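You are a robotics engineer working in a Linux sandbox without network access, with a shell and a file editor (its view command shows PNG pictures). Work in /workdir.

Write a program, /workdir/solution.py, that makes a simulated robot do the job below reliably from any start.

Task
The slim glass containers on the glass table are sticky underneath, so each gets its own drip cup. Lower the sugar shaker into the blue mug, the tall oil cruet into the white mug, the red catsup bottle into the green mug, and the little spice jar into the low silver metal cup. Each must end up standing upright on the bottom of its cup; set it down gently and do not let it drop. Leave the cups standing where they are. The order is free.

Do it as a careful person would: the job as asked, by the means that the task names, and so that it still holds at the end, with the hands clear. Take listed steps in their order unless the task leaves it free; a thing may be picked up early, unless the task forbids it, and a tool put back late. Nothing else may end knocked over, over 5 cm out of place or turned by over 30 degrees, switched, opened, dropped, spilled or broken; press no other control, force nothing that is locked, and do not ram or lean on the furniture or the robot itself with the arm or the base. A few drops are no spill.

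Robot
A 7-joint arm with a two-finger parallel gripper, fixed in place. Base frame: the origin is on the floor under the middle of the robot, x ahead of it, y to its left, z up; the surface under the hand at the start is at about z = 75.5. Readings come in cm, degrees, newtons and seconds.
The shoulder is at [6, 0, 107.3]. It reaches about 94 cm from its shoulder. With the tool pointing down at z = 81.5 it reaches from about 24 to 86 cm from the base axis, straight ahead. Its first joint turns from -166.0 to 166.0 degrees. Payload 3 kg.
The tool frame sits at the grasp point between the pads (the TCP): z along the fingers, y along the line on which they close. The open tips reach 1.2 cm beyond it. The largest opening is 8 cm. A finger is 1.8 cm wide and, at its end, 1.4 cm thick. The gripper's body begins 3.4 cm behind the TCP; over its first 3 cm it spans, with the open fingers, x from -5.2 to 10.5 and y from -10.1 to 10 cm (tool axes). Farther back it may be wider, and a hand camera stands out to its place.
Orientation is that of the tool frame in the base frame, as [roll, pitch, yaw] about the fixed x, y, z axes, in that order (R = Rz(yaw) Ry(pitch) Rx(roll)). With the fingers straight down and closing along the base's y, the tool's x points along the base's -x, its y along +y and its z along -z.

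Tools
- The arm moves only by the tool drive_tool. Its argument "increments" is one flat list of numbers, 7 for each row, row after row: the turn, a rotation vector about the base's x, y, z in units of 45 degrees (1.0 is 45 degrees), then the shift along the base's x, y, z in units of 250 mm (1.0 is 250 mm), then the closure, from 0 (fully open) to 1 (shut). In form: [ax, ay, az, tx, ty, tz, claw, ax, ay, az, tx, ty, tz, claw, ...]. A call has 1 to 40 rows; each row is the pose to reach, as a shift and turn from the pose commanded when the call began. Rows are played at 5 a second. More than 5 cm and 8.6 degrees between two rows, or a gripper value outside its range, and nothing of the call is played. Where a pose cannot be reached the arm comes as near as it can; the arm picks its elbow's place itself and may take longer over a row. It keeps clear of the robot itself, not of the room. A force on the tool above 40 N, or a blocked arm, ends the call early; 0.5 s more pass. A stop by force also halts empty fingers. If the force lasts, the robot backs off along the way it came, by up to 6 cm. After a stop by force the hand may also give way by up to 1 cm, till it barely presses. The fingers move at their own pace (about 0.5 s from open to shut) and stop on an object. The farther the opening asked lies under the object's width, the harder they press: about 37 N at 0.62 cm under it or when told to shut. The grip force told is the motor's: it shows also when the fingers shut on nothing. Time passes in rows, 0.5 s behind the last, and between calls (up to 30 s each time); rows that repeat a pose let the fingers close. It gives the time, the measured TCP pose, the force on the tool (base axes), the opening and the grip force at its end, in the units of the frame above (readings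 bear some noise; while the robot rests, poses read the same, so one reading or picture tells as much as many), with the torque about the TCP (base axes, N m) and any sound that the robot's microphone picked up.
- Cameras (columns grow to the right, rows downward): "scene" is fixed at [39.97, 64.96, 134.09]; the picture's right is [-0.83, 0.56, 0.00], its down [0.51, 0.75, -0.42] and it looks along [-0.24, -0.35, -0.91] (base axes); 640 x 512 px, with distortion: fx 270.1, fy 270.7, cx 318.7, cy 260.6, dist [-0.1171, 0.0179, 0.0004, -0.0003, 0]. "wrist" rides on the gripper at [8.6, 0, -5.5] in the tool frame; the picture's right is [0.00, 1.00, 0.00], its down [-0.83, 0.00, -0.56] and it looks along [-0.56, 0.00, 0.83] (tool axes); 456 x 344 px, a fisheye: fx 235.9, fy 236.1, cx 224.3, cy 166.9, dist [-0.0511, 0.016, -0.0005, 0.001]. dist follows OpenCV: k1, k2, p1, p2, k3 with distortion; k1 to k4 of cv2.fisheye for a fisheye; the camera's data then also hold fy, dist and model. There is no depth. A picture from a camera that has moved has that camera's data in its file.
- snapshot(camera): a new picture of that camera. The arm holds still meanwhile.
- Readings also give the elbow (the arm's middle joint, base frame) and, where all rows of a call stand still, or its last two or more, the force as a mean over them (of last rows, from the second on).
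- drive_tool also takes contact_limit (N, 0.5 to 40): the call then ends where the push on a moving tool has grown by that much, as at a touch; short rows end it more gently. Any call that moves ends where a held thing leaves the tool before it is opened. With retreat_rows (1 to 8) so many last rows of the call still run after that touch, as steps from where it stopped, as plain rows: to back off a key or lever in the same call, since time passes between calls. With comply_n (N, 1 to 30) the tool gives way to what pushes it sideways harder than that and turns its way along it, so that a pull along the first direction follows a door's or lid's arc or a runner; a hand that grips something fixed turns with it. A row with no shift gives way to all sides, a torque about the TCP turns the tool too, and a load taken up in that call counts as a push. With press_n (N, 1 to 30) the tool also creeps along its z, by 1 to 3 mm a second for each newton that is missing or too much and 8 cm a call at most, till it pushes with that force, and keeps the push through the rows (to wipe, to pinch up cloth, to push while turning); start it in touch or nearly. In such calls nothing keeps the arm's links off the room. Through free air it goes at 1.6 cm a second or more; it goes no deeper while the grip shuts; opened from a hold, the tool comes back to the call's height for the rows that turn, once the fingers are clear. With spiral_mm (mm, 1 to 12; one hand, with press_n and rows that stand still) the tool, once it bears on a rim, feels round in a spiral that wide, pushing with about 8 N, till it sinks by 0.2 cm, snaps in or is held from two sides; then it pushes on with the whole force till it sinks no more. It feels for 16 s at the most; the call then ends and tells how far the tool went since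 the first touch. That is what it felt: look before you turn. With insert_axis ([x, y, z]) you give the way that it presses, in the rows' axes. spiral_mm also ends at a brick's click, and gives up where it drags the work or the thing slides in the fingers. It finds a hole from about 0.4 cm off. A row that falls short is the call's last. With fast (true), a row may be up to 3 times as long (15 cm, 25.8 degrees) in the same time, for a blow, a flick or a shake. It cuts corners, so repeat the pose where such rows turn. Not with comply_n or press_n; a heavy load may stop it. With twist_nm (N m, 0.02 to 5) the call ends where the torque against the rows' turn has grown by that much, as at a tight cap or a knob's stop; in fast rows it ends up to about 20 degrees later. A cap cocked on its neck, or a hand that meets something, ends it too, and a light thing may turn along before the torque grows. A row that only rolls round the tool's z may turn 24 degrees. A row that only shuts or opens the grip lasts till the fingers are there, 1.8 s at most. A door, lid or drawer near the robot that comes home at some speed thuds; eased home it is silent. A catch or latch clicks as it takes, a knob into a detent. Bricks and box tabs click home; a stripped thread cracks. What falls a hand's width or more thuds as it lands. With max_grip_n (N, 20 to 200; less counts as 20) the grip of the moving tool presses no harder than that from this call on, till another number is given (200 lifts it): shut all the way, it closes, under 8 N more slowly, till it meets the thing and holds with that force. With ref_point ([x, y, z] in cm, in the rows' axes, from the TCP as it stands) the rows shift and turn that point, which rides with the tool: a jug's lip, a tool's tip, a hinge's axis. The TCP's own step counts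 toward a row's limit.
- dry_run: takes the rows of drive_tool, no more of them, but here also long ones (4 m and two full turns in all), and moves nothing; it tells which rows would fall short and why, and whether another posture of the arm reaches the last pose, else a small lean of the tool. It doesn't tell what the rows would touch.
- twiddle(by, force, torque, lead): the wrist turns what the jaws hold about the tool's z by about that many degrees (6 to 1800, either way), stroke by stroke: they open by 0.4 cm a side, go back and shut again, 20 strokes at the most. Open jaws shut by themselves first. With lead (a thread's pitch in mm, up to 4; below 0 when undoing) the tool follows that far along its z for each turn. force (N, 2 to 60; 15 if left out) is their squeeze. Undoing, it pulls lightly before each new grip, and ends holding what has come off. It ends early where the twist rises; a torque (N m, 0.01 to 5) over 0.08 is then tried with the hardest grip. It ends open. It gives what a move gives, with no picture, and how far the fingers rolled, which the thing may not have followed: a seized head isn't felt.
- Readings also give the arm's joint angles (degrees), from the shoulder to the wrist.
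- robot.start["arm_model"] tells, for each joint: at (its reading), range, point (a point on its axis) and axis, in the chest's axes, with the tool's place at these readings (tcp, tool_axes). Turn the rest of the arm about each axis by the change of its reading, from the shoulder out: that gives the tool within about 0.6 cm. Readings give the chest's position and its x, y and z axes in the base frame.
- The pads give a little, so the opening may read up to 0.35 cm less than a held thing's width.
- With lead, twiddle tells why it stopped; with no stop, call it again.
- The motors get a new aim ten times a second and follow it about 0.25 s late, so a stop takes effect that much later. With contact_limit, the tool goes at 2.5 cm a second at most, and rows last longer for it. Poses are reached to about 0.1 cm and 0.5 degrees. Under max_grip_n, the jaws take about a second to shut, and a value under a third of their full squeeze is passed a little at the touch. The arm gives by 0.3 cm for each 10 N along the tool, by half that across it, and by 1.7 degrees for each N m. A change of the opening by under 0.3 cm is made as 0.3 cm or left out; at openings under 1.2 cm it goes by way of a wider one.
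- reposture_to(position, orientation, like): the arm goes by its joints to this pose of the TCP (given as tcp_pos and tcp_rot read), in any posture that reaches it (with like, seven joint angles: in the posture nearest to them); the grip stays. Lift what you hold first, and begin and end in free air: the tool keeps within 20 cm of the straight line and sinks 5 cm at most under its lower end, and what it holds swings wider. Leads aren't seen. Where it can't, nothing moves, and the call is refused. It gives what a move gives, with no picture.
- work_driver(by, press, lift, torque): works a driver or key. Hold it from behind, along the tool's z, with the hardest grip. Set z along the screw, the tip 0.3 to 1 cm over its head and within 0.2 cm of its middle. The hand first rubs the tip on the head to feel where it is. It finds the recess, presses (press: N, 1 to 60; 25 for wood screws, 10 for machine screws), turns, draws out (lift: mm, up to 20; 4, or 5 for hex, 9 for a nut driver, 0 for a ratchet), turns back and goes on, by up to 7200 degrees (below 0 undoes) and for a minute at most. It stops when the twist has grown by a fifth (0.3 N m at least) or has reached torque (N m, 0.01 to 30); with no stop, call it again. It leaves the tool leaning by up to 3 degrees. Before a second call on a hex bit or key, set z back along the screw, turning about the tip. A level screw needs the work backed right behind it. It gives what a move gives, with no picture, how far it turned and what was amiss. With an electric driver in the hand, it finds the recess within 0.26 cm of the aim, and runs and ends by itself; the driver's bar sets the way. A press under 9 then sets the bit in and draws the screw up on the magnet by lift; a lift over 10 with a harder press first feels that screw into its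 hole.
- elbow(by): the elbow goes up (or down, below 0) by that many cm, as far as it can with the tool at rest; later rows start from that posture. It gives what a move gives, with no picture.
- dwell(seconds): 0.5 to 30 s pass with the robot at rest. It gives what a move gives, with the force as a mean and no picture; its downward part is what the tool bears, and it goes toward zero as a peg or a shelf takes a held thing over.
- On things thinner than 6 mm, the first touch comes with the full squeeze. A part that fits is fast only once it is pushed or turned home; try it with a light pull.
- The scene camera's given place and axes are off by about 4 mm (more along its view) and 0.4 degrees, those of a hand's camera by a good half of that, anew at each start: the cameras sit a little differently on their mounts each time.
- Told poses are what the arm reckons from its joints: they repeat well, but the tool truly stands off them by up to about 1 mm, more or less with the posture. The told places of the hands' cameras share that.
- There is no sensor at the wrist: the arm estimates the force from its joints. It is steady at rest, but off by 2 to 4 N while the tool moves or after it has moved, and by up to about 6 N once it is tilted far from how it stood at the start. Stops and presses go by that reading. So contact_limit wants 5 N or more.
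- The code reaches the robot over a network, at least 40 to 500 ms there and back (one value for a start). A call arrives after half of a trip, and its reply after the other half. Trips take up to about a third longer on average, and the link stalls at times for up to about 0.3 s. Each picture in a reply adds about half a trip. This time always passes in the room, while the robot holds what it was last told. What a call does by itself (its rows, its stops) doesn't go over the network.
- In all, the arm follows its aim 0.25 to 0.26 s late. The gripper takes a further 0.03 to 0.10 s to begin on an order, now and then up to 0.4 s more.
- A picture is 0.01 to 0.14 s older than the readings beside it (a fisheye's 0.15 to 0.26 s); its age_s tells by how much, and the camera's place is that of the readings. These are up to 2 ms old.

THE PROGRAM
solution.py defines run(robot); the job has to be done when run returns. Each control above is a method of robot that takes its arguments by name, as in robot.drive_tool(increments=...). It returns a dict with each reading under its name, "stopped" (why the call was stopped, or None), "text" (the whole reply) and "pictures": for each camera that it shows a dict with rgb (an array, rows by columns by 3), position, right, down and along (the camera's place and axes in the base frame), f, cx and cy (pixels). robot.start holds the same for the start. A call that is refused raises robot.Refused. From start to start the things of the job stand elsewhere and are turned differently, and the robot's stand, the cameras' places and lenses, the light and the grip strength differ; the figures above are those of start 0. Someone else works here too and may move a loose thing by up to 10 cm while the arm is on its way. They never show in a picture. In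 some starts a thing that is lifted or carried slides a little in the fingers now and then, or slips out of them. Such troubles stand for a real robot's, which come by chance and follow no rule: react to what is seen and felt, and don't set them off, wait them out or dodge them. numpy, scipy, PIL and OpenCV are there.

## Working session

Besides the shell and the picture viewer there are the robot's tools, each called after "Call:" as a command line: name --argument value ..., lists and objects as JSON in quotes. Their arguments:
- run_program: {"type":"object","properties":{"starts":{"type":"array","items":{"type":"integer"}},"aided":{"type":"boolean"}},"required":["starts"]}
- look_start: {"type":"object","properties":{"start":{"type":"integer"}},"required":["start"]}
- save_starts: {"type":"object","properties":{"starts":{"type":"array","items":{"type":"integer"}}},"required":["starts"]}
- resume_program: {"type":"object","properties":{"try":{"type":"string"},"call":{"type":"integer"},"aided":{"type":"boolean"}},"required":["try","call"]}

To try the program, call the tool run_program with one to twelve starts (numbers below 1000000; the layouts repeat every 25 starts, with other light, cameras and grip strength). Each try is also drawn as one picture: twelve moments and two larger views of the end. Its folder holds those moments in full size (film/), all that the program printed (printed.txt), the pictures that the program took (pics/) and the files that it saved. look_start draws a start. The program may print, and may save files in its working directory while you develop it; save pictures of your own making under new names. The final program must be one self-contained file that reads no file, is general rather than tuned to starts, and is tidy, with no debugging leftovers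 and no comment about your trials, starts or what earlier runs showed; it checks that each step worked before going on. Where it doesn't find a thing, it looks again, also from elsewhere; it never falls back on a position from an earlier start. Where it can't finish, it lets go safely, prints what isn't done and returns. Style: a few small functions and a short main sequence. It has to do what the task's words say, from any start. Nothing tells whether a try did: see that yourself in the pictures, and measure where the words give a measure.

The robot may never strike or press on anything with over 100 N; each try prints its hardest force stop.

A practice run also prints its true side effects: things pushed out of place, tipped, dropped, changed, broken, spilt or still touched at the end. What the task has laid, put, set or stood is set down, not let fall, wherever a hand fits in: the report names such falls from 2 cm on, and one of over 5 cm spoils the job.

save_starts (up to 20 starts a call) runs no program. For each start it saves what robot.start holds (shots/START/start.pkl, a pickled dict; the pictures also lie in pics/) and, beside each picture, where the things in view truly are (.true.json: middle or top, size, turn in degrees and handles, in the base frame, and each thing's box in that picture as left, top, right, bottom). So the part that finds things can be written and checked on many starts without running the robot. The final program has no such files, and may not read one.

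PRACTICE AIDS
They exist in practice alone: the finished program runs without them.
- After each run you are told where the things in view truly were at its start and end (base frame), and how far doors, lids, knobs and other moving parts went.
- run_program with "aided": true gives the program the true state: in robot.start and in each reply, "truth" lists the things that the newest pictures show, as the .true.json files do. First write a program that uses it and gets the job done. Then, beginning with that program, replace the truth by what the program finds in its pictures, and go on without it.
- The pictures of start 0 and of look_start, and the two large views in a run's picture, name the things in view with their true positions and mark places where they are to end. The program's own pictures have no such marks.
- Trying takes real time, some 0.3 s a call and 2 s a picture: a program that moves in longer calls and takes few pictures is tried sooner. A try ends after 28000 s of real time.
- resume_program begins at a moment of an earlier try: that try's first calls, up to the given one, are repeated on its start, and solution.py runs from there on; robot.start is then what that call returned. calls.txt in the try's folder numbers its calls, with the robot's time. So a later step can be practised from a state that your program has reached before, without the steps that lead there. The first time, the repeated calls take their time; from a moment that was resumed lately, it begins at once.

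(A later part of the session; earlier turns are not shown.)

View /workdir/dev/o.png

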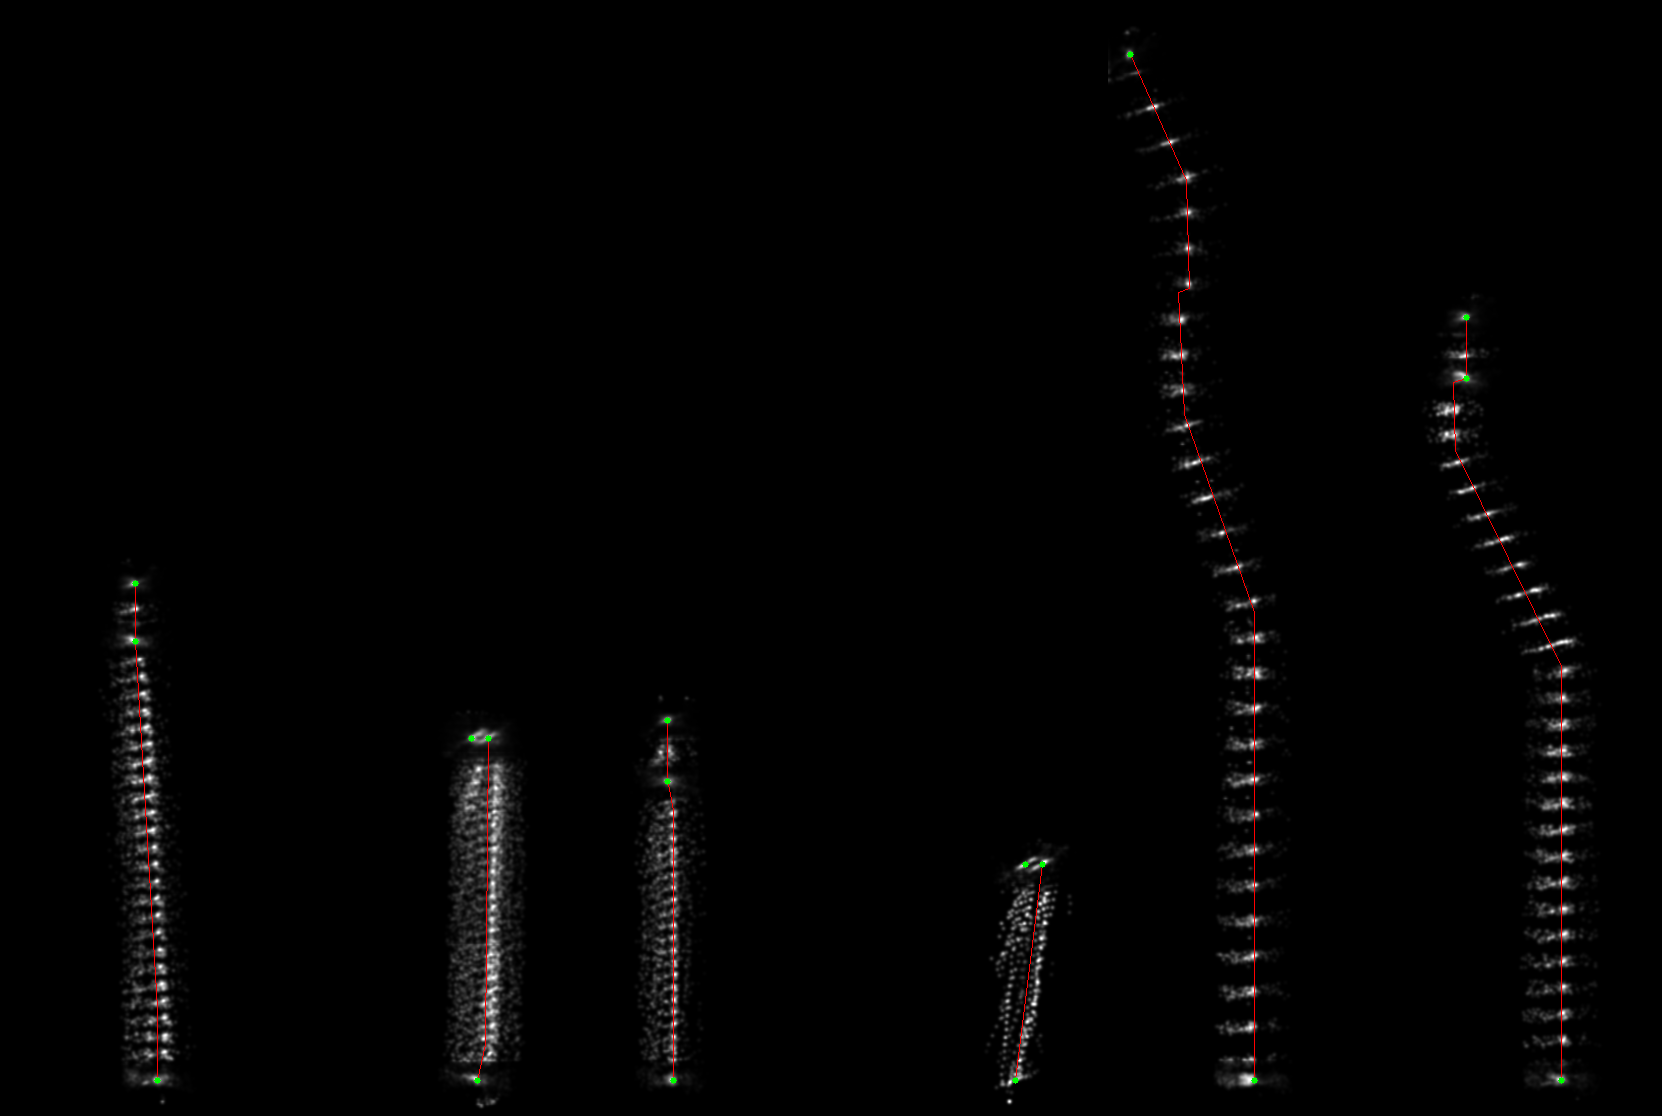

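```bash
cd /workdir; ls; ls src dev runs; cat src/a_head.py; cat src/b_plan.py
```

```text
dev
pics
runs
shots
solution.py
src
start0
dev:
base.py
cam.py
crop.py
data.pkl
fake.py
lay.py
mktruth.py
mount.pkl
o.png
o2.png
p1.py
p2.py
sc0.png
sc1.png
sc2.png
sc3.png
sc4.png
sh.py
show.py
survey.py
t1.py
t2.py
t3.py
t4.py
t5.py
t6.py
t7.py
tf.py
v1.pkl
v1.py
v2.py
v3.py
vd.py
wr0.png
wr1.png
wr2.png

runs:
002_start1
004_start1
005_start1
005_start10
005_start7
006_start0
006_start1
006_start10
006_start11
006_start2
006_start3
006_start4
006_start5
006_start6
006_start7
006_start8
006_start9
007_start10
007_start12
007_start13
007_start14
007_start15
007_start16
007_start17
007_start18
007_start19
007_start20
007_start21
007_start22
008_start23
008_start24
009_start10
010_start10
011_start16
012_start10
012_start16
013_start16
014_start0
014_start1
014_start10
014_start11
014_start2
014_start3
014_start4
014_start5
014_start6
014_start7
014_start8
014_start9
015_start3

src:
a_head.py
b_plan.py
c_arm.py
d_see.py
x_aided.py
x_ins.py
x_places.py
"""Stand four glass containers in their drip cups. Units: cm, degrees, newtons."""
import itertools

import cv2
import numpy as np
from scipy import ndimage, optimize
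from scipy.spatial.transform import Rotation

TABLE = 75.5
UP = np.array([0.0, 0.0, 1.0])
CUP_OF = {"spice jar": "metal cup", "sugar shaker": "blue mug",
          "catsup bottle": "green mug", "oil cruet": "white mug"}
# Every thing is round: its profile is a list of (height, radius).
MUG = [(0, 3.7), (1, 3.85), (9.5, 3.9)]
PROFILE = {
    "blue mug": MUG, "green mug": MUG, "white mug": MUG,
    "metal cup": [(0, 3.4), (6, 3.9)],
    "spice jar": [(0, 2.2), (7.5, 2.2), (8.4, 2.1), (10, 2.1)],
    "sugar shaker": [(0, 2.9), (2, 2.9), (12.2, 2.5), (13.8, 2.5)],
    "catsup bottle": [(0, 3.25), (11.5, 3.25), (17.5, 1.3), (19.4, 1.25), (19.5, 1.5), (21.2, 1.5)],
    "oil cruet": [(0, 2.7), (13, 2.7), (18.5, 1.4), (21.9, 1.3), (22, 1.5), (25, 1.45), (28.5, 0.4)],
}
FLOOR = 0.5
# Grasps as (lean of the fingers from straight down, height on the container), best first.
# The cruet's stopper is loose, so the cruet is taken from the side, by its neck.
GRASPS = {
    "spice jar": [(15, 8.2), (30, 8.2), (45, 8.3), (60, 8.4)],
    "sugar shaker": [(0, 11.8), (15, 11.9), (30, 12.1), (45, 12.4)],
    "catsup bottle": [(0, 20.0), (15, 20.0), (30, 20.0), (45, 20.0)],
    "oil cruet": [(80, 19.8), (90, 19.8), (72, 20.0)],
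}
PAD = 0.3          # the pads' middle lies this far beyond the TCP
STAND_OFF = 10.0   # length of the straight ways to and from a grasp
rng = np.random.default_rng(0)


# ---------------------------------------------------------------- the arm and the room

LINKS = np.array([[6, 0, 107.3], [0, 0, 0], [0, 0, 0], [8.25, 0, 31.6], [-8.25, 0, 38.4],
                  [0, 0, 0], [-8.8, 0, 0], [0, 0, 20.72]])
LOW = np.array([-160, -95, -160, 30, -160, -24, -206])
HIGH = np.array([160, 95, 160, 168, 160, 118, 116])
# Balls that cover the robot: (link, x, y, z, radius); link 7 is the tool.
BALLS = np.array(
    [(2, 0, 0, 20, 8), (2, 4, 0, 28, 8), (3, 0, 3, 0, 8.5), (3, 0, -3, 0, 8.5), (3, -8, 0, 8, 7.5),
     (4, 0, 0, -23, 7), (4, 0, 4, -16, 6), (4, 0, 7, -9, 5), (4, 0, 6, 0, 6), (4, 0, 0, 0, 6),
     (6, 0, 0, -1, 5.5), (6, 0, 0, 6, 4.8), (7, 0, 5.5, -13, 3.5), (7, 0, -5.5, -13, 3.5),
     (7, 9.3, 0, -6.4, 2.5), (7, 6, 0, -8.7, 2), (7, -3.2, 0, -8, 2.8)]
    + [(7, 0, y, z, r) for y in (-8.2, -4.2, 0, 4.2, 8.2) for z, r in ((-5.3, 2.5), (-8.3, 3.2))]
    + [(7, 0, s * y, z, r) for s in (-1, 1) for y, z, r in ((4.7, 0.3, 1.2), (5.2, -2, 1.6))])
# Obstacles are upright cylinders: (x, y, radius, top). These are the table, the arm's foot, its post.
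FIXED = np.array([(0, 0, 300, TABLE), (6, 0, 9, 112), (-16.4, 17, 7, 200)])
# Till the chair has been found, its legs could stand anywhere.
UNSEEN = np.array([(6 + 72 * np.cos(a), 72 * np.sin(a), 44, 123) for a in np.radians(range(-30, 151, 20))])
# The upturned chair about the middle of its seat, x toward its front: each leg's two ends.
LEGS = np.array([[(x0, s * 18.2, 88), (x1, s * y1, 123)]
                 for x0, x1, y1 in ((16.8, 18.3, 19.1), (-20.4, -25.2, 18.4)) for s in (-1, 1)])


def turned(yaw, lean=0.0):
    """Rotation matrices: a lean about y, then a yaw about z."""
    angles = np.stack(np.broadcast_arrays(yaw, lean), -1)
    return Rotation.from_euler("ZY", angles, degrees=True).as_matrix()


def tool_axes(heading, lean):
    """Fingers leaning toward the heading, closing level, with the camera on the far or upper side."""
    return turned(heading, -np.asarray(lean)) * [1, -1, -1]


def link_frames(q):
    """Origins (..., 8, 3) and axes (..., 8, 3, 3) of the seven links and the tool."""
    cos, sin = np.cos(np.radians(q))[..., None], np.sin(np.radians(q))[..., None]
    x, y, z = (np.broadcast_to(axis, q.shape[:-1] + (3,)) for axis in np.eye(3))
    origin, origins, axes = 0, [], []
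    for i, link in enumerate(LINKS):
        origin = origin + link[0] * x + link[2] * z
        if i < 7:
            c, s = cos[..., i, :], sin[..., i, :]
            x, y, z = (c * x - s * z, y, c * z + s * x) if i % 2 else (c * x + s * y, c * y - s * x, z)
        origins.append(origin)
        axes.append(np.stack([x, y, z], -1))
    return np.stack(origins, -2), np.stack(axes, -3)


def tool_pose(q):
    origins, axes = link_frames(q)
    return origins[..., 7, :], axes[..., 7, :, :]


def solve(q, point=None, axes=None, upright=None, rounds=4):
    """Joint angles near q that give a tool pose, or that keep a tool direction upright; and the miss."""
    for _ in range(rounds):
        origins, frames = link_frames(q)
        hinges = np.stack([frames[..., i, :, 2 - i % 2] for i in range(7)], -2)
        tip, tool = origins[..., 7, :], frames[..., 7, :, :]
        if upright is None:
            jacobian = np.concatenate([np.cross(hinges, tip[..., None, :] - origins[..., :7, :]), 30 * hinges], -1)
            error = np.concatenate([point - tip, 15 * np.cross(tool, axes, axis=-2).sum(-1)], -1)
        else:
            jacobian, error = 30 * hinges[..., :2], 30 * np.cross(tool @ upright, UP)[..., :2]
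        normal = jacobian.swapaxes(-1, -2) @ jacobian + 0.5 * np.eye(error.shape[-1])
        step = np.degrees(jacobian @ np.linalg.solve(normal, error[..., None]))[..., 0]
        q = np.clip(q + step * 25 / np.maximum(abs(step).max(-1, keepdims=True), 25), LOW, HIGH)
    return q, np.linalg.norm(error, axis=-1)


def gaps(q, obstacles, balls=BALLS):
    """The robot's distance from each obstacle, for each posture."""
    x, y, z = np.moveaxis(ball_centres(q, balls).astype(np.float32), -1, 0)
    result = []
    for ox, oy, radius, top in obstacles.astype(np.float32):
        out, over = np.sqrt((x - ox) ** 2 + (y - oy) ** 2) - radius, z - top
        outside = np.sqrt(np.maximum(out, 0) ** 2 + np.maximum(over, 0) ** 2)
        result.append((outside + np.minimum(np.maximum(out, over), 0) - balls[:, 4]).min(-1))
    return np.stack(result, -1)


def cylinders(name, place):
    """A thing as obstacles. A mug's is wide enough for its handle."""
    heights, radii = np.array(PROFILE[name]).T
    if name not in CUP_OF:
        return np.array([(*place, 4, TABLE + heights[-1]), (*place, 7.4 if "mug" in name else 4, TABLE + heights[-1] - 1)])
    cuts = heights[-1] * np.array([0, 0.65, 0.82, 1])
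    return np.array([(*place, np.interp(low, heights, radii) + 0.2, TABLE + FLOOR + high)
                     for low, high in zip(cuts, cuts[1:])])


def chair_cylinders(x, y, yaw):
    """The chair as obstacles: its seat with the rails above it, and its legs."""
    seat = [(u, v, 6, 90.5) for u in (-15, -5.5, 4, 13) for v in (-14.5, -5, 5, 14.5)]
    legs = [(*(low + t * (high - low))[:2], 2.2, low[2] + (t + 1 / 6) * (high[2] - low[2]) + 0.5)
            for low, high in LEGS for t in (1 / 6, 1 / 2, 5 / 6)]
    parts = np.array(seat + legs)
    parts[:, :2] = parts[:, :2] @ turned(yaw)[:2, :2].T + (x, y)
    return parts[np.hypot(parts[:, 0] - 6, parts[:, 1]) < 105]


# ---------------------------------------------------------------- planning

def postures(point, axes):
    """Random postures for tool poses, and which of them reach their pose."""
    azimuth = np.degrees(np.arctan2(point[:, 1], point[:, 0] - 6))
    seeds = rng.normal([0, 20, 0, 95, 0, 35, -90], [20, 20, 35, 20, 55, 25, 90], (len(point), 7))
    seeds[:, 0] += azimuth
    q, miss = solve(np.clip(seeds, LOW, HIGH), point, axes, rounds=30)
    return q, (miss < 0.05) & ((tool_pose(q)[1] * axes).sum((1, 2)) > 2.9)


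def grasp_point(place, height, axes):
    return np.stack(np.broadcast_arrays(*place, TABLE + height), -1) - PAD * axes[..., 2]


def lift_of(name):
    """The height of a container's foot from which it is lowered into its cup."""
    return PROFILE[CUP_OF[name]][-1][0] + 2.5


def stations(name, place, grasps, tries=240):
    """Ways to hold a container at a place: the grasp, and the postures along the two straight ways
    from there, from far back along the fingers to high above it."""
    grasp = np.repeat(grasps, tries)
    lean, height = np.array(GRASPS[name])[grasp].T
    heading = np.degrees(np.arctan2(place[1], place[0] - 6)) + rng.uniform(-130, 130, len(grasp))
    axes = tool_axes(heading, lean)
    point = grasp_point(place, height, axes)
    q, good = postures(point, axes)
    grasp, axes, point, ways = grasp[good], axes[good], point[good], [q[good]]
    good = good[good]
    for shift in (lift_of(name) * UP, -STAND_OFF * axes[..., 2]):
        for part in (0.25, 0.5, 0.75, 1):
            q, miss = solve(ways[-1], point + part * shift, axes)
            good &= (miss < 0.1) & (abs(q - ways[-1]).max(-1) < 18)
            ways.append(q)
        ways.reverse()
    return grasp[good], np.stack(ways, 1)[good]


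def ease(ways):
    """How far postures keep from the joints' limits, on the scale of a gap."""
    return np.minimum(ways - LOW, HIGH - ways).min((-1, -2)) / 4 + 1.5


def plan_job(places, room, todo):
    """The next container, its grasp, and its stations at the table and at its cup: the first step
    of the order that leaves the most room, and no needless turning, over all steps."""
    def blocks(name):
        return [cylinders(name, places[name]), cylinders(name, places[CUP_OF[name]])]

    options = {}
    for name in todo:
        for end in (name, CUP_OF[name]):
            standing = np.vstack([room] + [cylinders(n, places[n]) for n in places if n not in [*todo, end]])
            grasp, ways = stations(name, places[end], range(len(GRASPS[name])))
            still = np.minimum(gaps(ways, standing).min((1, 2), initial=4), ease(ways))
            keep = still > 0
            others = {other: [gaps(ways[keep], block).min((1, 2)) for block in blocks(other)]
                      for other in todo if other != name}
            options[end] = grasp[keep], ways[keep], still[keep], others

    def best_step(name, done):
        (grasp, picks, _, _), (grasp2, puts, _, _) = ends = options[name], options[CUP_OF[name]]
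        pick_gap, put_gap = (np.min([still] + [others[n][n in done] for n in others], 0) for _, _, still, others in ends)
        cost = (np.exp(2 - pick_gap)[:, None] + np.exp(2 - put_gap) + 0.15 * grasp2 + 1e6 * (grasp[:, None] != grasp2)
                + np.linalg.norm(picks[:, None, -1] - puts[:, -1], axis=-1) / 250)
        if not cost.size:
            return 1e6, None
        i, j = np.unravel_index(cost.argmin(), cost.shape)
        return cost[i, j], (name, grasp[i], picks[i], puts[j], min(pick_gap[i], put_gap[j]))

    orders = [[best_step(name, order[:k]) for k, name in enumerate(order)] for order in itertools.permutations(todo)]
    return min(orders, key=lambda steps: sum(cost for cost, _ in steps))


def plan_route(start, goal, obstacles, balls=BALLS, upright=None):
    """A short way through joint space that keeps clear, found by bending the straight one at random.
    Returns its postures, and by how much it comes nearer to something than wanted."""
    along = np.linspace(0, 1, 33)
    bumps = np.stack([np.interp(along, [0, 0.25, 0.5, 0.75, 1], row) for row in np.eye(5)[1:4]], 1)
    straight = start + along[:, None] * (goal - start)
    ends = gaps(np.stack([start, goal]), obstacles, balls).min(1)
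    growth = abs(goal - start).max() / 12
    wanted = np.minimum(np.minimum(ends[0] + growth * along, ends[1] + growth * (1 - along)), 4)
    elite = np.zeros((1, 3, 7))
    for spread in (0, 20, 20, 14, 9, 6, 4, 30, 20, 14, 9, 6, 4, 30, 20, 14, 9, 6, 4):
        parents = elite[rng.integers(len(elite), size=100 if spread else 0)]
        noise = rng.normal(size=parents.shape) + rng.normal(size=(len(parents), 1, 7))
        bends = np.vstack([elite, parents + spread * noise * rng.uniform(0.1, 0.7, (len(parents), 1, 1))])
        paths, tilt = np.clip(straight + bumps @ bends, LOW, HIGH), 0
        if upright is not None:
            paths, tilt = solve(paths, upright=upright)
        shortfall = np.maximum(wanted - gaps(paths, obstacles, balls).min(-1), 0) + tilt
        strides = np.diff(paths, axis=1) * [1.5, 1.5, 1, 1, 0.6, 0.6, 0.4]
        cost = (shortfall ** 2).sum(1) + np.sqrt(32 * (strides ** 2).sum((1, 2))) / 20
        ranks = cost.argsort()[:8]
        elite, best = bends[ranks], ranks[0]
        if shortfall[best].max() < 1 and spread < 5:
            break
    return paths[best], shortfall[best].max()


def held_balls(name, grasp):
    """The robot's balls with those of a held container, and the container's axis in the tool frame."""
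    lean, height = GRASPS[name][grasp]
    upright = tool_axes(0, lean)[2]
    heights, radii = np.array(PROFILE[name]).T
    load = [(7, *(PAD * UP + (h - height) * upright), np.interp(h, heights, radii) + 0.3)
            for h in np.arange(2, heights[-1], 2.5)]
    return np.vstack([BALLS, load]), upright


def ball_centres(q, balls):
    origins, axes = link_frames(q)
    link = balls[:, 0].astype(int)
    return origins[..., link, :] + (axes[..., link, :, :] * balls[:, None, 1:4]).sum(-1)


def blocked(eye, points, centres, radii):
    """Which points a ball hides from the eye."""
    rays, offsets = points - eye, centres - eye
    length = np.linalg.norm(rays, axis=-1, keepdims=True)
    near = (rays / length) @ offsets.swapaxes(-1, -2)
    passing = (offsets ** 2).sum(-1)[..., None, :] - near ** 2
    return ((passing < radii ** 2) & (near > 0) & (near < length)).any(-1)


def column(name, place):
    """A standing thing as a stack of balls (x, y, z, radius)."""
    heights, radii = np.array(PROFILE[name]).T
    return np.array([(*place, TABLE + h, np.interp(h, heights, radii)) for h in np.arange(1, heights[-1] - 0.5, 1.5)])


def plan_view(q, name, places, obstacles, mount, balls=BALLS, upright=None, skip=()):
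    """A posture near q from which the wrist camera sees the top of a thing well."""
    tries = q + rng.normal(size=(1200, 7)) * [1, 0.7, 1, 1, 1, 1, 2] * rng.uniform(0, 22, (1200, 1))
    tries, tilt = solve(np.clip(tries, LOW, HIGH), upright=upright) if upright is not None else (np.clip(tries, LOW, HIGH), 0)
    point, axes = tool_pose(tries)
    eye, look = (point + axes @ mount[0])[:, None], axes @ mount[1]
    height, radius = PROFILE[name][-1]
    ring = turned(np.arange(0, 360, 30))[..., 0] * (radius + 0.7) + (*places[name], TABLE + height)
    local = (ring - eye) @ look
    inside = (abs(local[..., 0]) < 1.1 * local[..., 2]) & (abs(local[..., 1]) < 0.8 * local[..., 2])
    hand = balls[(balls[:, 0] == 7) & (balls[:, 3] > -6)]
    others = np.vstack([column(n, p) for n, p in places.items() if n != name and n not in skip])
    seen = inside & ~blocked(eye, ring, ball_centres(tries, hand), hand[:, 4]) & ~blocked(eye, ring, others[:, :3], others[:, 3])
    distance = np.linalg.norm(local, axis=-1).mean(1)
    cost = (8 * (1 - seen.mean(1)) + np.exp(1.5 - gaps(tries, obstacles, balls).min(-1)) + tilt
            + np.linalg.norm(tries - q, axis=1) / 40 + distance / 15)
    best = cost.argmin(); print("DBG view seen %.2f dist %.0f dq %.0f" % (seen[best].mean(), distance[best], abs(tries[best] - q).max()))
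    return tries[best]
```

```bash
cd /workdir; cat src/c_arm.py; cat src/d_see.py; cat src/x_places.py; cat src/x_aided.py
```

```text
# ---------------------------------------------------------------- moving

class Setback(Exception):
    """A step did not go as planned."""


class Arm:
    def __init__(self, robot):
        self.robot, self.state, self.claw = robot, robot.start, 0.0

    q = property(lambda self: np.array(self.state["joint angles"], float))
    point = property(lambda self: np.array(self.state["tcp_pos"], float))
    axes = property(lambda self: Rotation.from_euler("xyz", self.state["tcp_rot"], degrees=True).as_matrix())

    def line(self, point, axes=None, stride=3.0, **options):
        """Drive the tool straight to a pose. False if something stopped it."""
        turn = Rotation.from_matrix((self.axes if axes is None else axes) @ self.axes.T).as_rotvec(degrees=True)
        shift = point - self.point
        rows = min(int(max(np.linalg.norm(shift) / stride, np.linalg.norm(turn) / 6)) + 1, 40)
        steps = [[*(turn * k / 45), *(shift * k / 25), self.claw] for k in np.arange(1, rows + 1) / rows]
        self.state = self.robot.drive_tool(increments=np.ravel(steps).tolist(), **options)
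        return not self.state["stopped"]

    def grip(self, claw):
        self.claw = claw
        self.state = self.robot.drive_tool(increments=[0, 0, 0, 0, 0, 0, claw] * 3)

    def hop(self, q):
        """Go to a nearby posture."""
        point, axes = tool_pose(q)
        angles = Rotation.from_matrix(axes).as_euler("xyz", degrees=True)
        try:
            self.state = self.robot.reposture_to(position=point.tolist(), orientation=angles.tolist(), like=q.tolist())
        except self.robot.Refused as e:
            print("DBG refused", self.q, q, e)
            self.line(point, axes)
        if self.state["stopped"]:
            raise Setback(f"the arm was stopped: {self.state['stopped']}")
        off = np.linalg.norm(link_frames(self.q)[0] - link_frames(q)[0], axis=-1).max()
        if off > 1.5: print("DBG posture off %.1f" % off, self.q - q, q)

    def travel(self, goal, obstacles, balls=BALLS, upright=None):
        """Go to a posture by a free way, in short hops."""
        path, shortfall = plan_route(self.q, goal, obstacles, balls, upright)
        print("DBG route short %.1f" % shortfall, "len %.0f" % abs(np.diff(path, axis=0)).max(1).sum(), "t", self.state["t"])
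        if shortfall > 2.5:
            raise Setback("there is no free way")
        last = 0
        for i in range(1, len(path)):
            ahead = path[last:i + 2]
            bent = abs(ahead - np.linspace(ahead[0], ahead[-1], len(ahead))).max() > 2
            if i == len(path) - 1 or bent or abs(ahead[-1] - ahead[0]).max() > 50:
                self.hop(path[i])
                last = i


# ---------------------------------------------------------------- seeing

# Circles on each thing that show as edges: (height, radius).
RINGS = {name: [profile[0], profile[-1]] for name, profile in PROFILE.items()}
for cup in CUP_OF.values():
    RINGS[cup].append((PROFILE[cup][-1][0], 3.6))
RINGS["spice jar"].append((8.3, 2.1))
RINGS["sugar shaker"].append((12.2, 2.5))
RINGS["catsup bottle"].append((19.5, 1.5))


def sample(image, pixels):
    pixels = pixels.astype(np.float32).reshape(len(pixels), -1, 2)
    return cv2.remap(image, pixels, None, cv2.INTER_LINEAR)


class View:
    """A wrist picture, prepared for comparing with models."""

    def __init__(self, picture, hand):
        self.picture, self.eye = picture, np.array(picture["position"], float)
        self.axes = np.array([picture["right"], picture["down"], picture["along"]], float).T
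        self.colour = np.log(cv2.GaussianBlur(picture["rgb"].astype(np.float32), (0, 0), 0.7) + 25)
        mask = np.zeros(self.colour.shape[:2], np.float32)
        cv2.circle(mask, (round(picture["cx"]), round(picture["cy"])), round(1.06 * picture["f"]), 1, -1)
        mask[:2] = mask[-2:] = mask[:, :2] = mask[:, -2:] = 0
        for ball in hand:
            size = picture["f"] * np.arcsin(min(ball[3] / np.linalg.norm(ball[:3] - self.eye), 1))
            cv2.circle(mask, self.project(ball[:3]).astype(int).tolist(), round(size), 0, -1)
        gx, gy = (cv2.Scharr(self.colour, -1, *order) / 32 for order in ((1, 0), (0, 1)))
        xx, yy, xy = (gx * gx).mean(-1), (gy * gy).mean(-1), (gx * gy).mean(-1)
        # An edge's direction as a doubled angle, of length near 1 where the edge is clear.
        self.edges = np.dstack([(xx - yy) / (xx + yy + 0.03 ** 2), 2 * xy / (xx + yy + 0.03 ** 2), np.ones_like(xx)]) * mask[..., None]
        self.soft_edges = cv2.GaussianBlur(self.edges, (0, 0), 1.0)

    def project(self, points, error=np.zeros(6)):
        """Pixels of points; error is the turn and shift by which the camera sits off its told place."""
        local = (points - self.eye - self.axes @ error[3:]) @ (self.axes @ Rotation.from_rotvec(error[:3], degrees=True).as_matrix())
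        aside = np.hypot(local[..., 0], local[..., 1]) + 1e-9
        angle = np.arctan2(aside, local[..., 2])
        scale = angle * np.polyval([*self.picture["dist"][::-1], 1], np.minimum(angle, 1.6) ** 2) / aside
        return local[..., :2] * scale[..., None] * [self.picture["f"], self.picture["fy"]] + [self.picture["cx"], self.picture["cy"]]


def outline(name, eyes, count=20):
    """The edges of a thing as seen from eyes in its own frame: points, steps along the edges, visibility."""
    heights, radii = np.array(PROFILE[name]).T
    distance, level = np.hypot(eyes[:, :1], eyes[:, 1:2]) + 1e-3, eyes[:, 2:]
    cuts = np.linspace(0, heights[-1], count * 3 // 4)
    h, dh, dr = (cuts[1:] + cuts[:-1]) / 2, np.diff(cuts), np.diff(np.interp(cuts, heights, radii))
    r = np.interp(h, heights, radii)
    cos = (r + dr / dh * (level - h)) / distance
    around = np.arange(count) * 2 * np.pi / count
    parts = [(h, r, side * np.arccos(np.clip(cos, -1, 1)), dh, dr, 0, abs(cos) < 1) for side in (-1, 1)]
    parts += [(*ring, around + 0 * level, 0, 0, around[1] * ring[1], True) for ring in RINGS[name]]
    h, r, angle, dh, dr, arc, shown = map(np.hstack, zip(*(np.broadcast_arrays(*part) for part in parts)))
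    angle = angle + np.arctan2(eyes[:, 1:2], eyes[:, :1])
    cos, sin = np.cos(angle), np.sin(angle)
    points = np.stack([r * cos, r * sin, h], -1)
    steps = np.stack([dr * cos - arc * sin, dr * sin + arc * cos, dh], -1)
    for cut in cuts[1:]:
        part = ((cut - h) / (level - h))[..., None]
        passing = np.linalg.norm(points[..., :2] + part * (eyes[:, None, :2] - points[..., :2]), axis=-1)
        shown &= (part[..., 0] < 0.005) | (passing > np.interp(cut, heights, radii) - 0.06)
    return points, steps, shown


def agreement(view, edges, points, steps, shown, error=np.zeros(6)):
    """For each outline: the length in pixels along which the picture has such edges, and the length in view."""
    pixels = view.project(points, error)
    du, dv = np.moveaxis(view.project(points + 0.1 * steps, error) - pixels, -1, 0) * 10
    length = np.hypot(du, dv) + 1e-6
    cos, sin, clear = np.moveaxis(sample(edges, pixels), -1, 0)
    return np.array([((cos * (dv * dv - du * du) - sin * 2 * du * dv) / length * shown).sum(-1), (length * clear * shown).sum(-1)])

PLACES=[{k:np.array(v) for k,v in p.items()} for p in [{'sugar shaker': [56.0, 30.2], 'blue mug': [57.5, 44.1], 'spice jar': [14.3, 49.7], 'metal cup': [46.5, 73.9], 'oil cruet': [38.3, 45.3], 'white mug': [59.9, 70.4], 'catsup bottle': [25.0, 48.0], 'green mug': [45.1, 61.8]}, {'sugar shaker': [38.5, 8.3], 'spice jar': [23.1, 56.4], 'metal cup': [75.8, 56.0], 'oil cruet': [28.0, 31.7], 'catsup bottle': [26.9, 41.0], 'green mug': [42.3, 43.8], 'blue mug': [55.0, 15.6], 'white mug': [64.6, 37.2]}, {'sugar shaker': [78.0, -4.6], 'spice jar': [39.6, 24.0], 'metal cup': [67.0, 55.9], 'oil cruet': [60.8, 4.7], 'catsup bottle': [45.0, 13.0], 'blue mug': [75.8, 10.9], 'white mug': [81.9, 24.2], 'green mug': [61.4, 20.7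]}, {'sugar shaker': [45.8, 40.5], 'blue mug': [57.3, 44.0], 'spice jar': [14.4, 61.8], 'metal cup': [56.9, 60.8], 'oil cruet': [37.0, 46.0], 'white mug': [35.6, 57.4], 'catsup bottle': [20.0, 48.0], 'green mug': [26.0, 65.0]}, {'sugar shaker': [26.4, 31.5], 'blue mug': [54.7, 34.5], 'spice jar': [23.2, 67.2], 'metal cup': [60.8, 59.7], 'oil cruet': [22.8, 46.7], 'white mug': [51.6, 53.5], 'catsup bottle': [26.9, 55.2], 'green mug': [38.7, 62.9]}, {'sugar shaker': [48.5, 43.5], 'blue mug': [51.9, 54.3], 'spice jar': [7.1, 63.1], 'metal cup': [41.8, 76.8], 'oil cruet': [28.8, 43.3], 'white mug': [38.7, 58.2], 'catsup bottle': [20.0, 53.0], 'green mug': [21.2, 63.4]}, {'sugar shaker': [30.7, 40.2], 'blue mug': [51.3, 46.2], 'spice jar': [16.8, 79.8], 'metal cup': [54.7, 70.7], 'oil cruet': [13.3, 49.8], 'white mug': [25.0, 54.9], 'catsup bottle': [12.7, 62.2], 'green mug': [42.1, 60.5]}, {'sugar shaker': [39.4, 18.2], 'spice jar': [54.3, 64.9], 'oil cruet': [67.4, 34.3], 'white mug': [57.2, 40.3], 'catsup bottle': [53.0, 55.0], 'green mug': [70.0, 49.0], 'metal cup': [89.9, 18.9], 'blue mug': [64.9, 16.8]}, {'sugar shaker': [47.6, 15.2], 'spice jar': [23.3, 55.4], 'metal cup': [74.6, 50.4], 'oil cruet': [35.6, 21.4], 'catsup bottle': [26.9, 41.0], 'green mug': [43.1, 48.8], 'white mug': [39.9, 35.9], 'blue mug': [55.1, 29.8]}, {'sugar shaker': [41.1, 39.2], 'blue mug': [57.6, 60.9], 'spice jar': [13.8, 60.1], 'metal cup': [46.3, 81.0], 'oil cruet': [51.8, 38.7], 'white mug': [38.4, 50.6], 'catsup bottle': [20.0, 48.0], 'green mug': [26.0, 65.0]}, {'sugar shaker': [27.4, 33.5], 'blue mug': [48.2, 48.2], 'spice jar': [3.6, 46.7], 'metal cup': [40.5, 71.3], 'oil cruet': [16.5, 34.0], 'catsup bottle': [15.0, 43.0], 'green mug': [19.4, 54.7], 'white mug': [33.9, 48.2]}, {'sugar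 shaker': [31.7, 40.2], 'blue mug': [67.5, 21.4], 'spice jar': [45.1, 68.9], 'metal cup': [87.6, 20.8], 'oil cruet': [39.9, 22.7], 'white mug': [52.6, 40.2], 'catsup bottle': [48.0, 60.0], 'green mug': [65.0, 54.0]}, {'sugar shaker': [33.5, 13.0], 'spice jar': [63.4, 61.2], 'metal cup': [95.9, 7.8], 'oil cruet': [45.8, 35.5], 'white mug': [62.8, 31.9], 'catsup bottle': [53.0, 45.0], 'green mug': [76.7, 22.6], 'blue mug': [51.1, 10.4]}, {'sugar shaker': [37.8, 27.3], 'blue mug': [54.2, 50.6], 'spice jar': [12.7, 41.9], 'metal cup': [43.7, 60.5], 'oil cruet': [33.8, 37.5], 'white mug': [41.8, 49.2], 'catsup bottle': [20.0, 43.0], 'green mug': [21.9, 56.7]}, {'sugar shaker': [34.2, 35.5], 'blue mug': [62.6, 53.2], 'spice jar': [18.0, 63.2], 'metal cup': [54.0, 73.1], 'oil cruet': [37.3, 47.2], 'white mug': [43.9, 57.4], 'catsup bottle': [25.0, 48.0], 'green mug': [31.0, 65.0]}, {'sugar shaker': [51.7, 18.3], 'blue mug': [39.2, 25.3], 'spice jar': [19.2, 50.1], 'metal cup': [77.8, 49.1], 'oil cruet': [26.2, 29.8], 'white mug': [51.5, 33.6], 'catsup bottle': [26.9, 41.0], 'green mug': [35.4, 48.1]}, {'sugar shaker': [43.2, 27.6], 'blue mug': [53.6, 51.1], 'spice jar': [11.9, 39.6], 'metal cup': [48.1, 71.2], 'oil cruet': [39.6, 36.5], 'white mug': [34.4, 54.9], 'catsup bottle': [20.0, 43.0], 'green mug': [23.0, 54.7]}, {'sugar shaker': [58.5, 40.3], 'blue mug': [59.6, 65.3], 'spice jar': [6.9, 65.8], 'metal cup': [42.5, 77.4], 'oil cruet': [30.9, 48.8], 'white mug': [39.0, 58.0], 'catsup bottle': [20.0, 53.0], 'green mug': [22.8, 63.8]}, {'sugar shaker': [45.8, 14.6], 'spice jar': [34.2, 68.5], 'metal cup': [77.9, 49.7], 'oil cruet': [37.9, 35.6], 'white mug': [49.8, 42.1], 'catsup bottle': [33.9, 48.1], 'green mug': [50.2, 55.9], 'blue mug': [56.0, 24.6]}, {'sugar shaker': [43.8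, 9.4], 'blue mug': [51.1, 45.0], 'spice jar': [26.7, 69.1], 'metal cup': [75.8, 47.5], 'oil cruet': [31.5, 38.0], 'catsup bottle': [26.9, 48.1], 'green mug': [36.6, 52.3], 'white mug': [57.7, 36.6]}, {'sugar shaker': [42.6, 36.7], 'blue mug': [56.0, 73.0], 'spice jar': [6.3, 57.6], 'metal cup': [44.5, 78.7], 'oil cruet': [19.1, 43.4], 'white mug': [49.8, 50.4], 'catsup bottle': [15.0, 53.0], 'green mug': [37.3, 64.4]}, {'sugar shaker': [46.4, 21.5], 'spice jar': [49.7, 68.2], 'metal cup': [84.0, 21.5], 'oil cruet': [51.0, 51.1], 'catsup bottle': [48.0, 60.0], 'green mug': [69.1, 37.2], 'blue mug': [68.2, 23.4], 'white mug': [47.8, 34.2]}, {'sugar shaker': [44.2, 30.8], 'blue mug': [52.5, 54.4], 'spice jar': [13.0, 59.4], 'metal cup': [44.6, 75.3], 'oil cruet': [56.0, 38.3], 'white mug': [37.7, 49.7], 'catsup bottle': [20.0, 48.0], 'green mug': [26.0, 65.0]}, {'sugar shaker': [32.8, 28.4], 'blue mug': [58.6, 41.9], 'spice jar': [21.6, 67.9], 'metal cup': [60.7, 64.0], 'oil cruet': [22.3, 38.6], 'white mug': [33.7, 47.5], 'catsup bottle': [19.8, 55.2], 'green mug': [54.7, 54.8]}, {'sugar shaker': [13.9, 34.9], 'spice jar': [9.3, 86.2], 'metal cup': [60.0, 66.8], 'oil cruet': [19.2, 50.4], 'white mug': [51.2, 45.4], 'catsup bottle': [12.7, 62.2], 'green mug': [41.4, 56.9], 'blue mug': [32.2, 37.6]}]]

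import pickle
np.set_printoptions(precision=2, suppress=True, linewidth=200)
LOG = []
class World:
    def __init__(self, arm):
        self.arm = arm; self.places = {}; self.truth = {}
        t = [x for x in arm.robot.start['truth'] if x['name'] == 'catsup bottle'][0]
        a = (t['yaw'] % 360) - 180; o = np.array([*t['centre'][:2], 0]) - turned(a) @ [7, -44.5, 0]
        self.room = np.vstack([FIXED, chair_cylinders(o[0], o[1], a)])
        p = arm.robot.start['pictures']['wrist']
        self.mount = (np.array(p['position']) - arm.point) @ arm.axes, arm.axes.T @ np.array([p['right'], p['down'], p['along']]).T
        self.start = arm.robot.start['truth']
        self.places = dict(PLACES[int(np.argmin([np.hypot(*(p['catsup bottle'] - t['centre'][:2])) + sum(min(np.hypot(*(v - x.get('top', x.get('centre'))[:2])) for v in p.values()) for x in self.start) for p in PLACES]))])
    def note(self, truth):
        for t in truth:
            n = t['name']; xy = np.array(t.get('top', t.get('centre'))[:2])
            if n == 'grounds cup': n = 'metal cup'
            if n == 'mug':
                if 'top' not in t: continue
                n = min(['blue mug', 'green mug', 'white mug'], key=lambda m: np.hypot(*(self.places[m] - xy)))
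            if n == 'metal cup' and 'top' not in t: continue
            if n in PROFILE:
                if n != self.held and np.hypot(*(self.places[n] - xy)) > 0.4: print('EVENT moved', n, self.places[n], xy, 't', self.arm.state['t'], t)
                self.places[n] = xy; self.truth[n] = t
    held = None
    def look(self, tag):
        if tag[:4] in ('back', 'near', 'vant', 'surv'): self.arm.state = self.arm.robot.dwell(seconds=0.5)
        r = self.arm.robot.snapshot(camera='wrist'); self.note(r['truth'])
        LOG.append(dict(tag=tag, pic=r['pictures']['wrist'], truth=r['truth'], places=dict(self.places), q=self.arm.q, point=self.arm.point, axes=self.arm.axes, opening=self.arm.state['opening'], held=self.held))
    def obstacles(self, skip=()):
        return np.vstack([self.room] + [cylinders(n, p) for n, p in self.places.items() if n not in skip])

def survey(arm, w):
    arm.line(arm.point * [1, 1, 0] + 129 * UP, stride=4.5)
    inner = [(90, 34, 3, 1), (60, 34, 3, 1), (30, 34, 3, 1), (0, 34, 3, 1)]; outer = [(10, 64, 20, 0), (45, 64, 20, 0), (80, 64, 20, 0)]
    if arm.q[0] + arm.q[2] < 45: inner.reverse(); outer.reverse()
    for az, r, lean, flip in inner + outer:
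        axes = tool_axes(az, lean) * ([-1, -1, 1] if flip else 1)
        p = turned(az) @ [r, 0, 129] + [6, 0, 0]
        q, miss = solve(np.array([az, -30, 0, 110, 0, 80, 0 if flip else -180.]), p, axes, rounds=20)
        arm.travel(q, np.vstack([FIXED, UNSEEN]))
        w.look('survey')

def rd(arm): s = arm.state; return f"t {s['t']} p {s['tcp_pos']} f {s['ft_force']} o {s['opening']} g {s['finger_force']} {s['stopped'] or ''}"
def held_err(arm, w, name, g):
    t = w.truth[name]; lean, h = GRASPS[name][g]
    return f"d {np.array(t['centre'][:2]) - (arm.point + PAD * arm.axes[:, 2])[:2]} slid {arm.point[2] + PAD * arm.axes[2, 2] - h - t['foot_top_z'][0]:.2f} tilt {t['tilt']}"

def move_one(arm, w, todo):
    name, g, pick, put, gap = plan_job(w.places, w.room, todo)[0][1]
    cup = CUP_OF[name]; lean, h = GRASPS[name][g]; print('==', name, 'lean', lean, 'gap %.1f' % gap)
    was = w.places[name]
    arm.travel(pick[0], w.obstacles()); w.look('back ' + name)
    axes = tool_pose(pick[4])[1]
    if np.hypot(*(w.places[name] - was)) > 1.5: return
    ok = arm.line(grasp_point(w.places[name], h, axes) - 5 * axes[:, 2], axes); w.look('near ' + name)
    if np.hypot(*(w.places[name] - was)) > 1.5:
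        arm.line(arm.point - 5 * axes[:, 2]); return
    ok = arm.line(grasp_point(w.places[name], h, axes), axes, stride=1.0); print(' at', rd(arm))
    w.look('at ' + name)
    if np.hypot(*(w.places[name] - was)) > 1.5:
        arm.line(arm.point - 10 * axes[:, 2]); return
    arm.grip(1); print(' grip', rd(arm)); w.held = name
    up = arm.axes.T @ UP; foot = arm.axes.T @ (np.r_[w.places[name], TABLE] - arm.point)
    arm.line(arm.point + lift_of(name) * UP, stride=2); w.look('lifted ' + name); print(' lift', rd(arm), held_err(arm, w, name, g))
    if arm.state['opening'] < 1 or arm.state['stopped']: raise RuntimeError('lost')
    balls, upright = held_balls(name, g)
    for _ in range(3):
        was = w.places[cup]
        q = plan_view(put[-1], cup, w.places, w.obstacles([name]), w.mount, balls, upright, [name])
        arm.travel(q, w.obstacles([name]), balls, upright); w.look('vantage ' + name); print(' vant', rd(arm), held_err(arm, w, name, g))
        if arm.state['opening'] < 1: raise RuntimeError('lost')
        if np.hypot(*(w.places[cup] - was)) > 1.5:
            gs, ways = stations(name, w.places[cup], [g], 600)
            c = np.exp(2 - gaps(ways, w.obstacles([name, cup])).min((1, 2), initial=4)) + np.linalg.norm(ways[:, -1] - arm.q, axis=1) / 250
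            put = ways[c.argmin()]; continue
        break
    arm.travel(put[-1], w.obstacles([name]), balls, upright); axes = tool_pose(put[-1])[1]
    w.look('hover ' + name); print(' hover', rd(arm), held_err(arm, w, name, g))
    base = lambda: arm.point + arm.axes @ foot
    rim = TABLE + PROFILE[cup][-1][0]
    def to(xy, z, stride): return arm.line(arm.point + np.r_[xy, z] - base(), stride=stride, contact_limit=6)
    for k, off in enumerate([(0, 0)] + [0.3 * turned(a)[:2, 0] for a in (0, 180, 60, 240, 120, 300)]):
        xy = w.places[cup] + off
        if to(xy, rim + 0.9, 0.5) and to(xy, rim + 0.4, 0.5) and to(xy, rim - 1.2, 0.25): break
        print(' EVENT rim', k, base() - [*w.places[cup], rim], rd(arm), held_err(arm, w, name, g))
        arm.line(arm.point + 1.4 * UP, axes)
    else: raise RuntimeError('rim')
    if to(xy, TABLE + FLOOR + 0.9, 0.5): to(xy, TABLE + FLOOR - 1.0, 0.15)
    print(' down', base() - [*w.places[cup], TABLE + FLOOR], rd(arm)); w.look('down ' + name); print('    ', held_err(arm, w, name, g))
    if w.truth[name]['foot_top_z'][0] > 77.5: raise RuntimeError('high')
    arm.grip(0)
    arm.line(arm.point - STAND_OFF * axes[:, 2], stride=2); w.look('placed ' + name); w.held = None
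    print(' placed', w.places[name] - w.places[cup], w.truth[name]['tilt'], w.truth[name]['foot_top_z'], arm.state['stopped'])
    todo.remove(name)

def run(robot):
    import builtins, time
    global print
    lines = []; t0 = time.time()
    def print(*a): lines.append(' '.join(map(str, a)))
    arm = Arm(robot); w = World(arm); todo = list(CUP_OF)
    try:
        survey(arm, w)
        for _ in range(8):
            if todo: move_one(arm, w, todo)
    except Exception as e:
        print('FAILED', repr(e), arm.state['text']); w.look('fail'); print(robot.snapshot(camera='scene')['truth'])
        arm.state = robot.dwell(seconds=2); w.look('fail'); print(robot.snapshot(camera='scene')['truth'])
    pickle.dump(LOG, open('log.pkl', 'wb')); open('log.txt', 'w').write('\n'.join(lines))
    builtins.print('todo', todo, 'wall %.0f' % (time.time() - t0))
```

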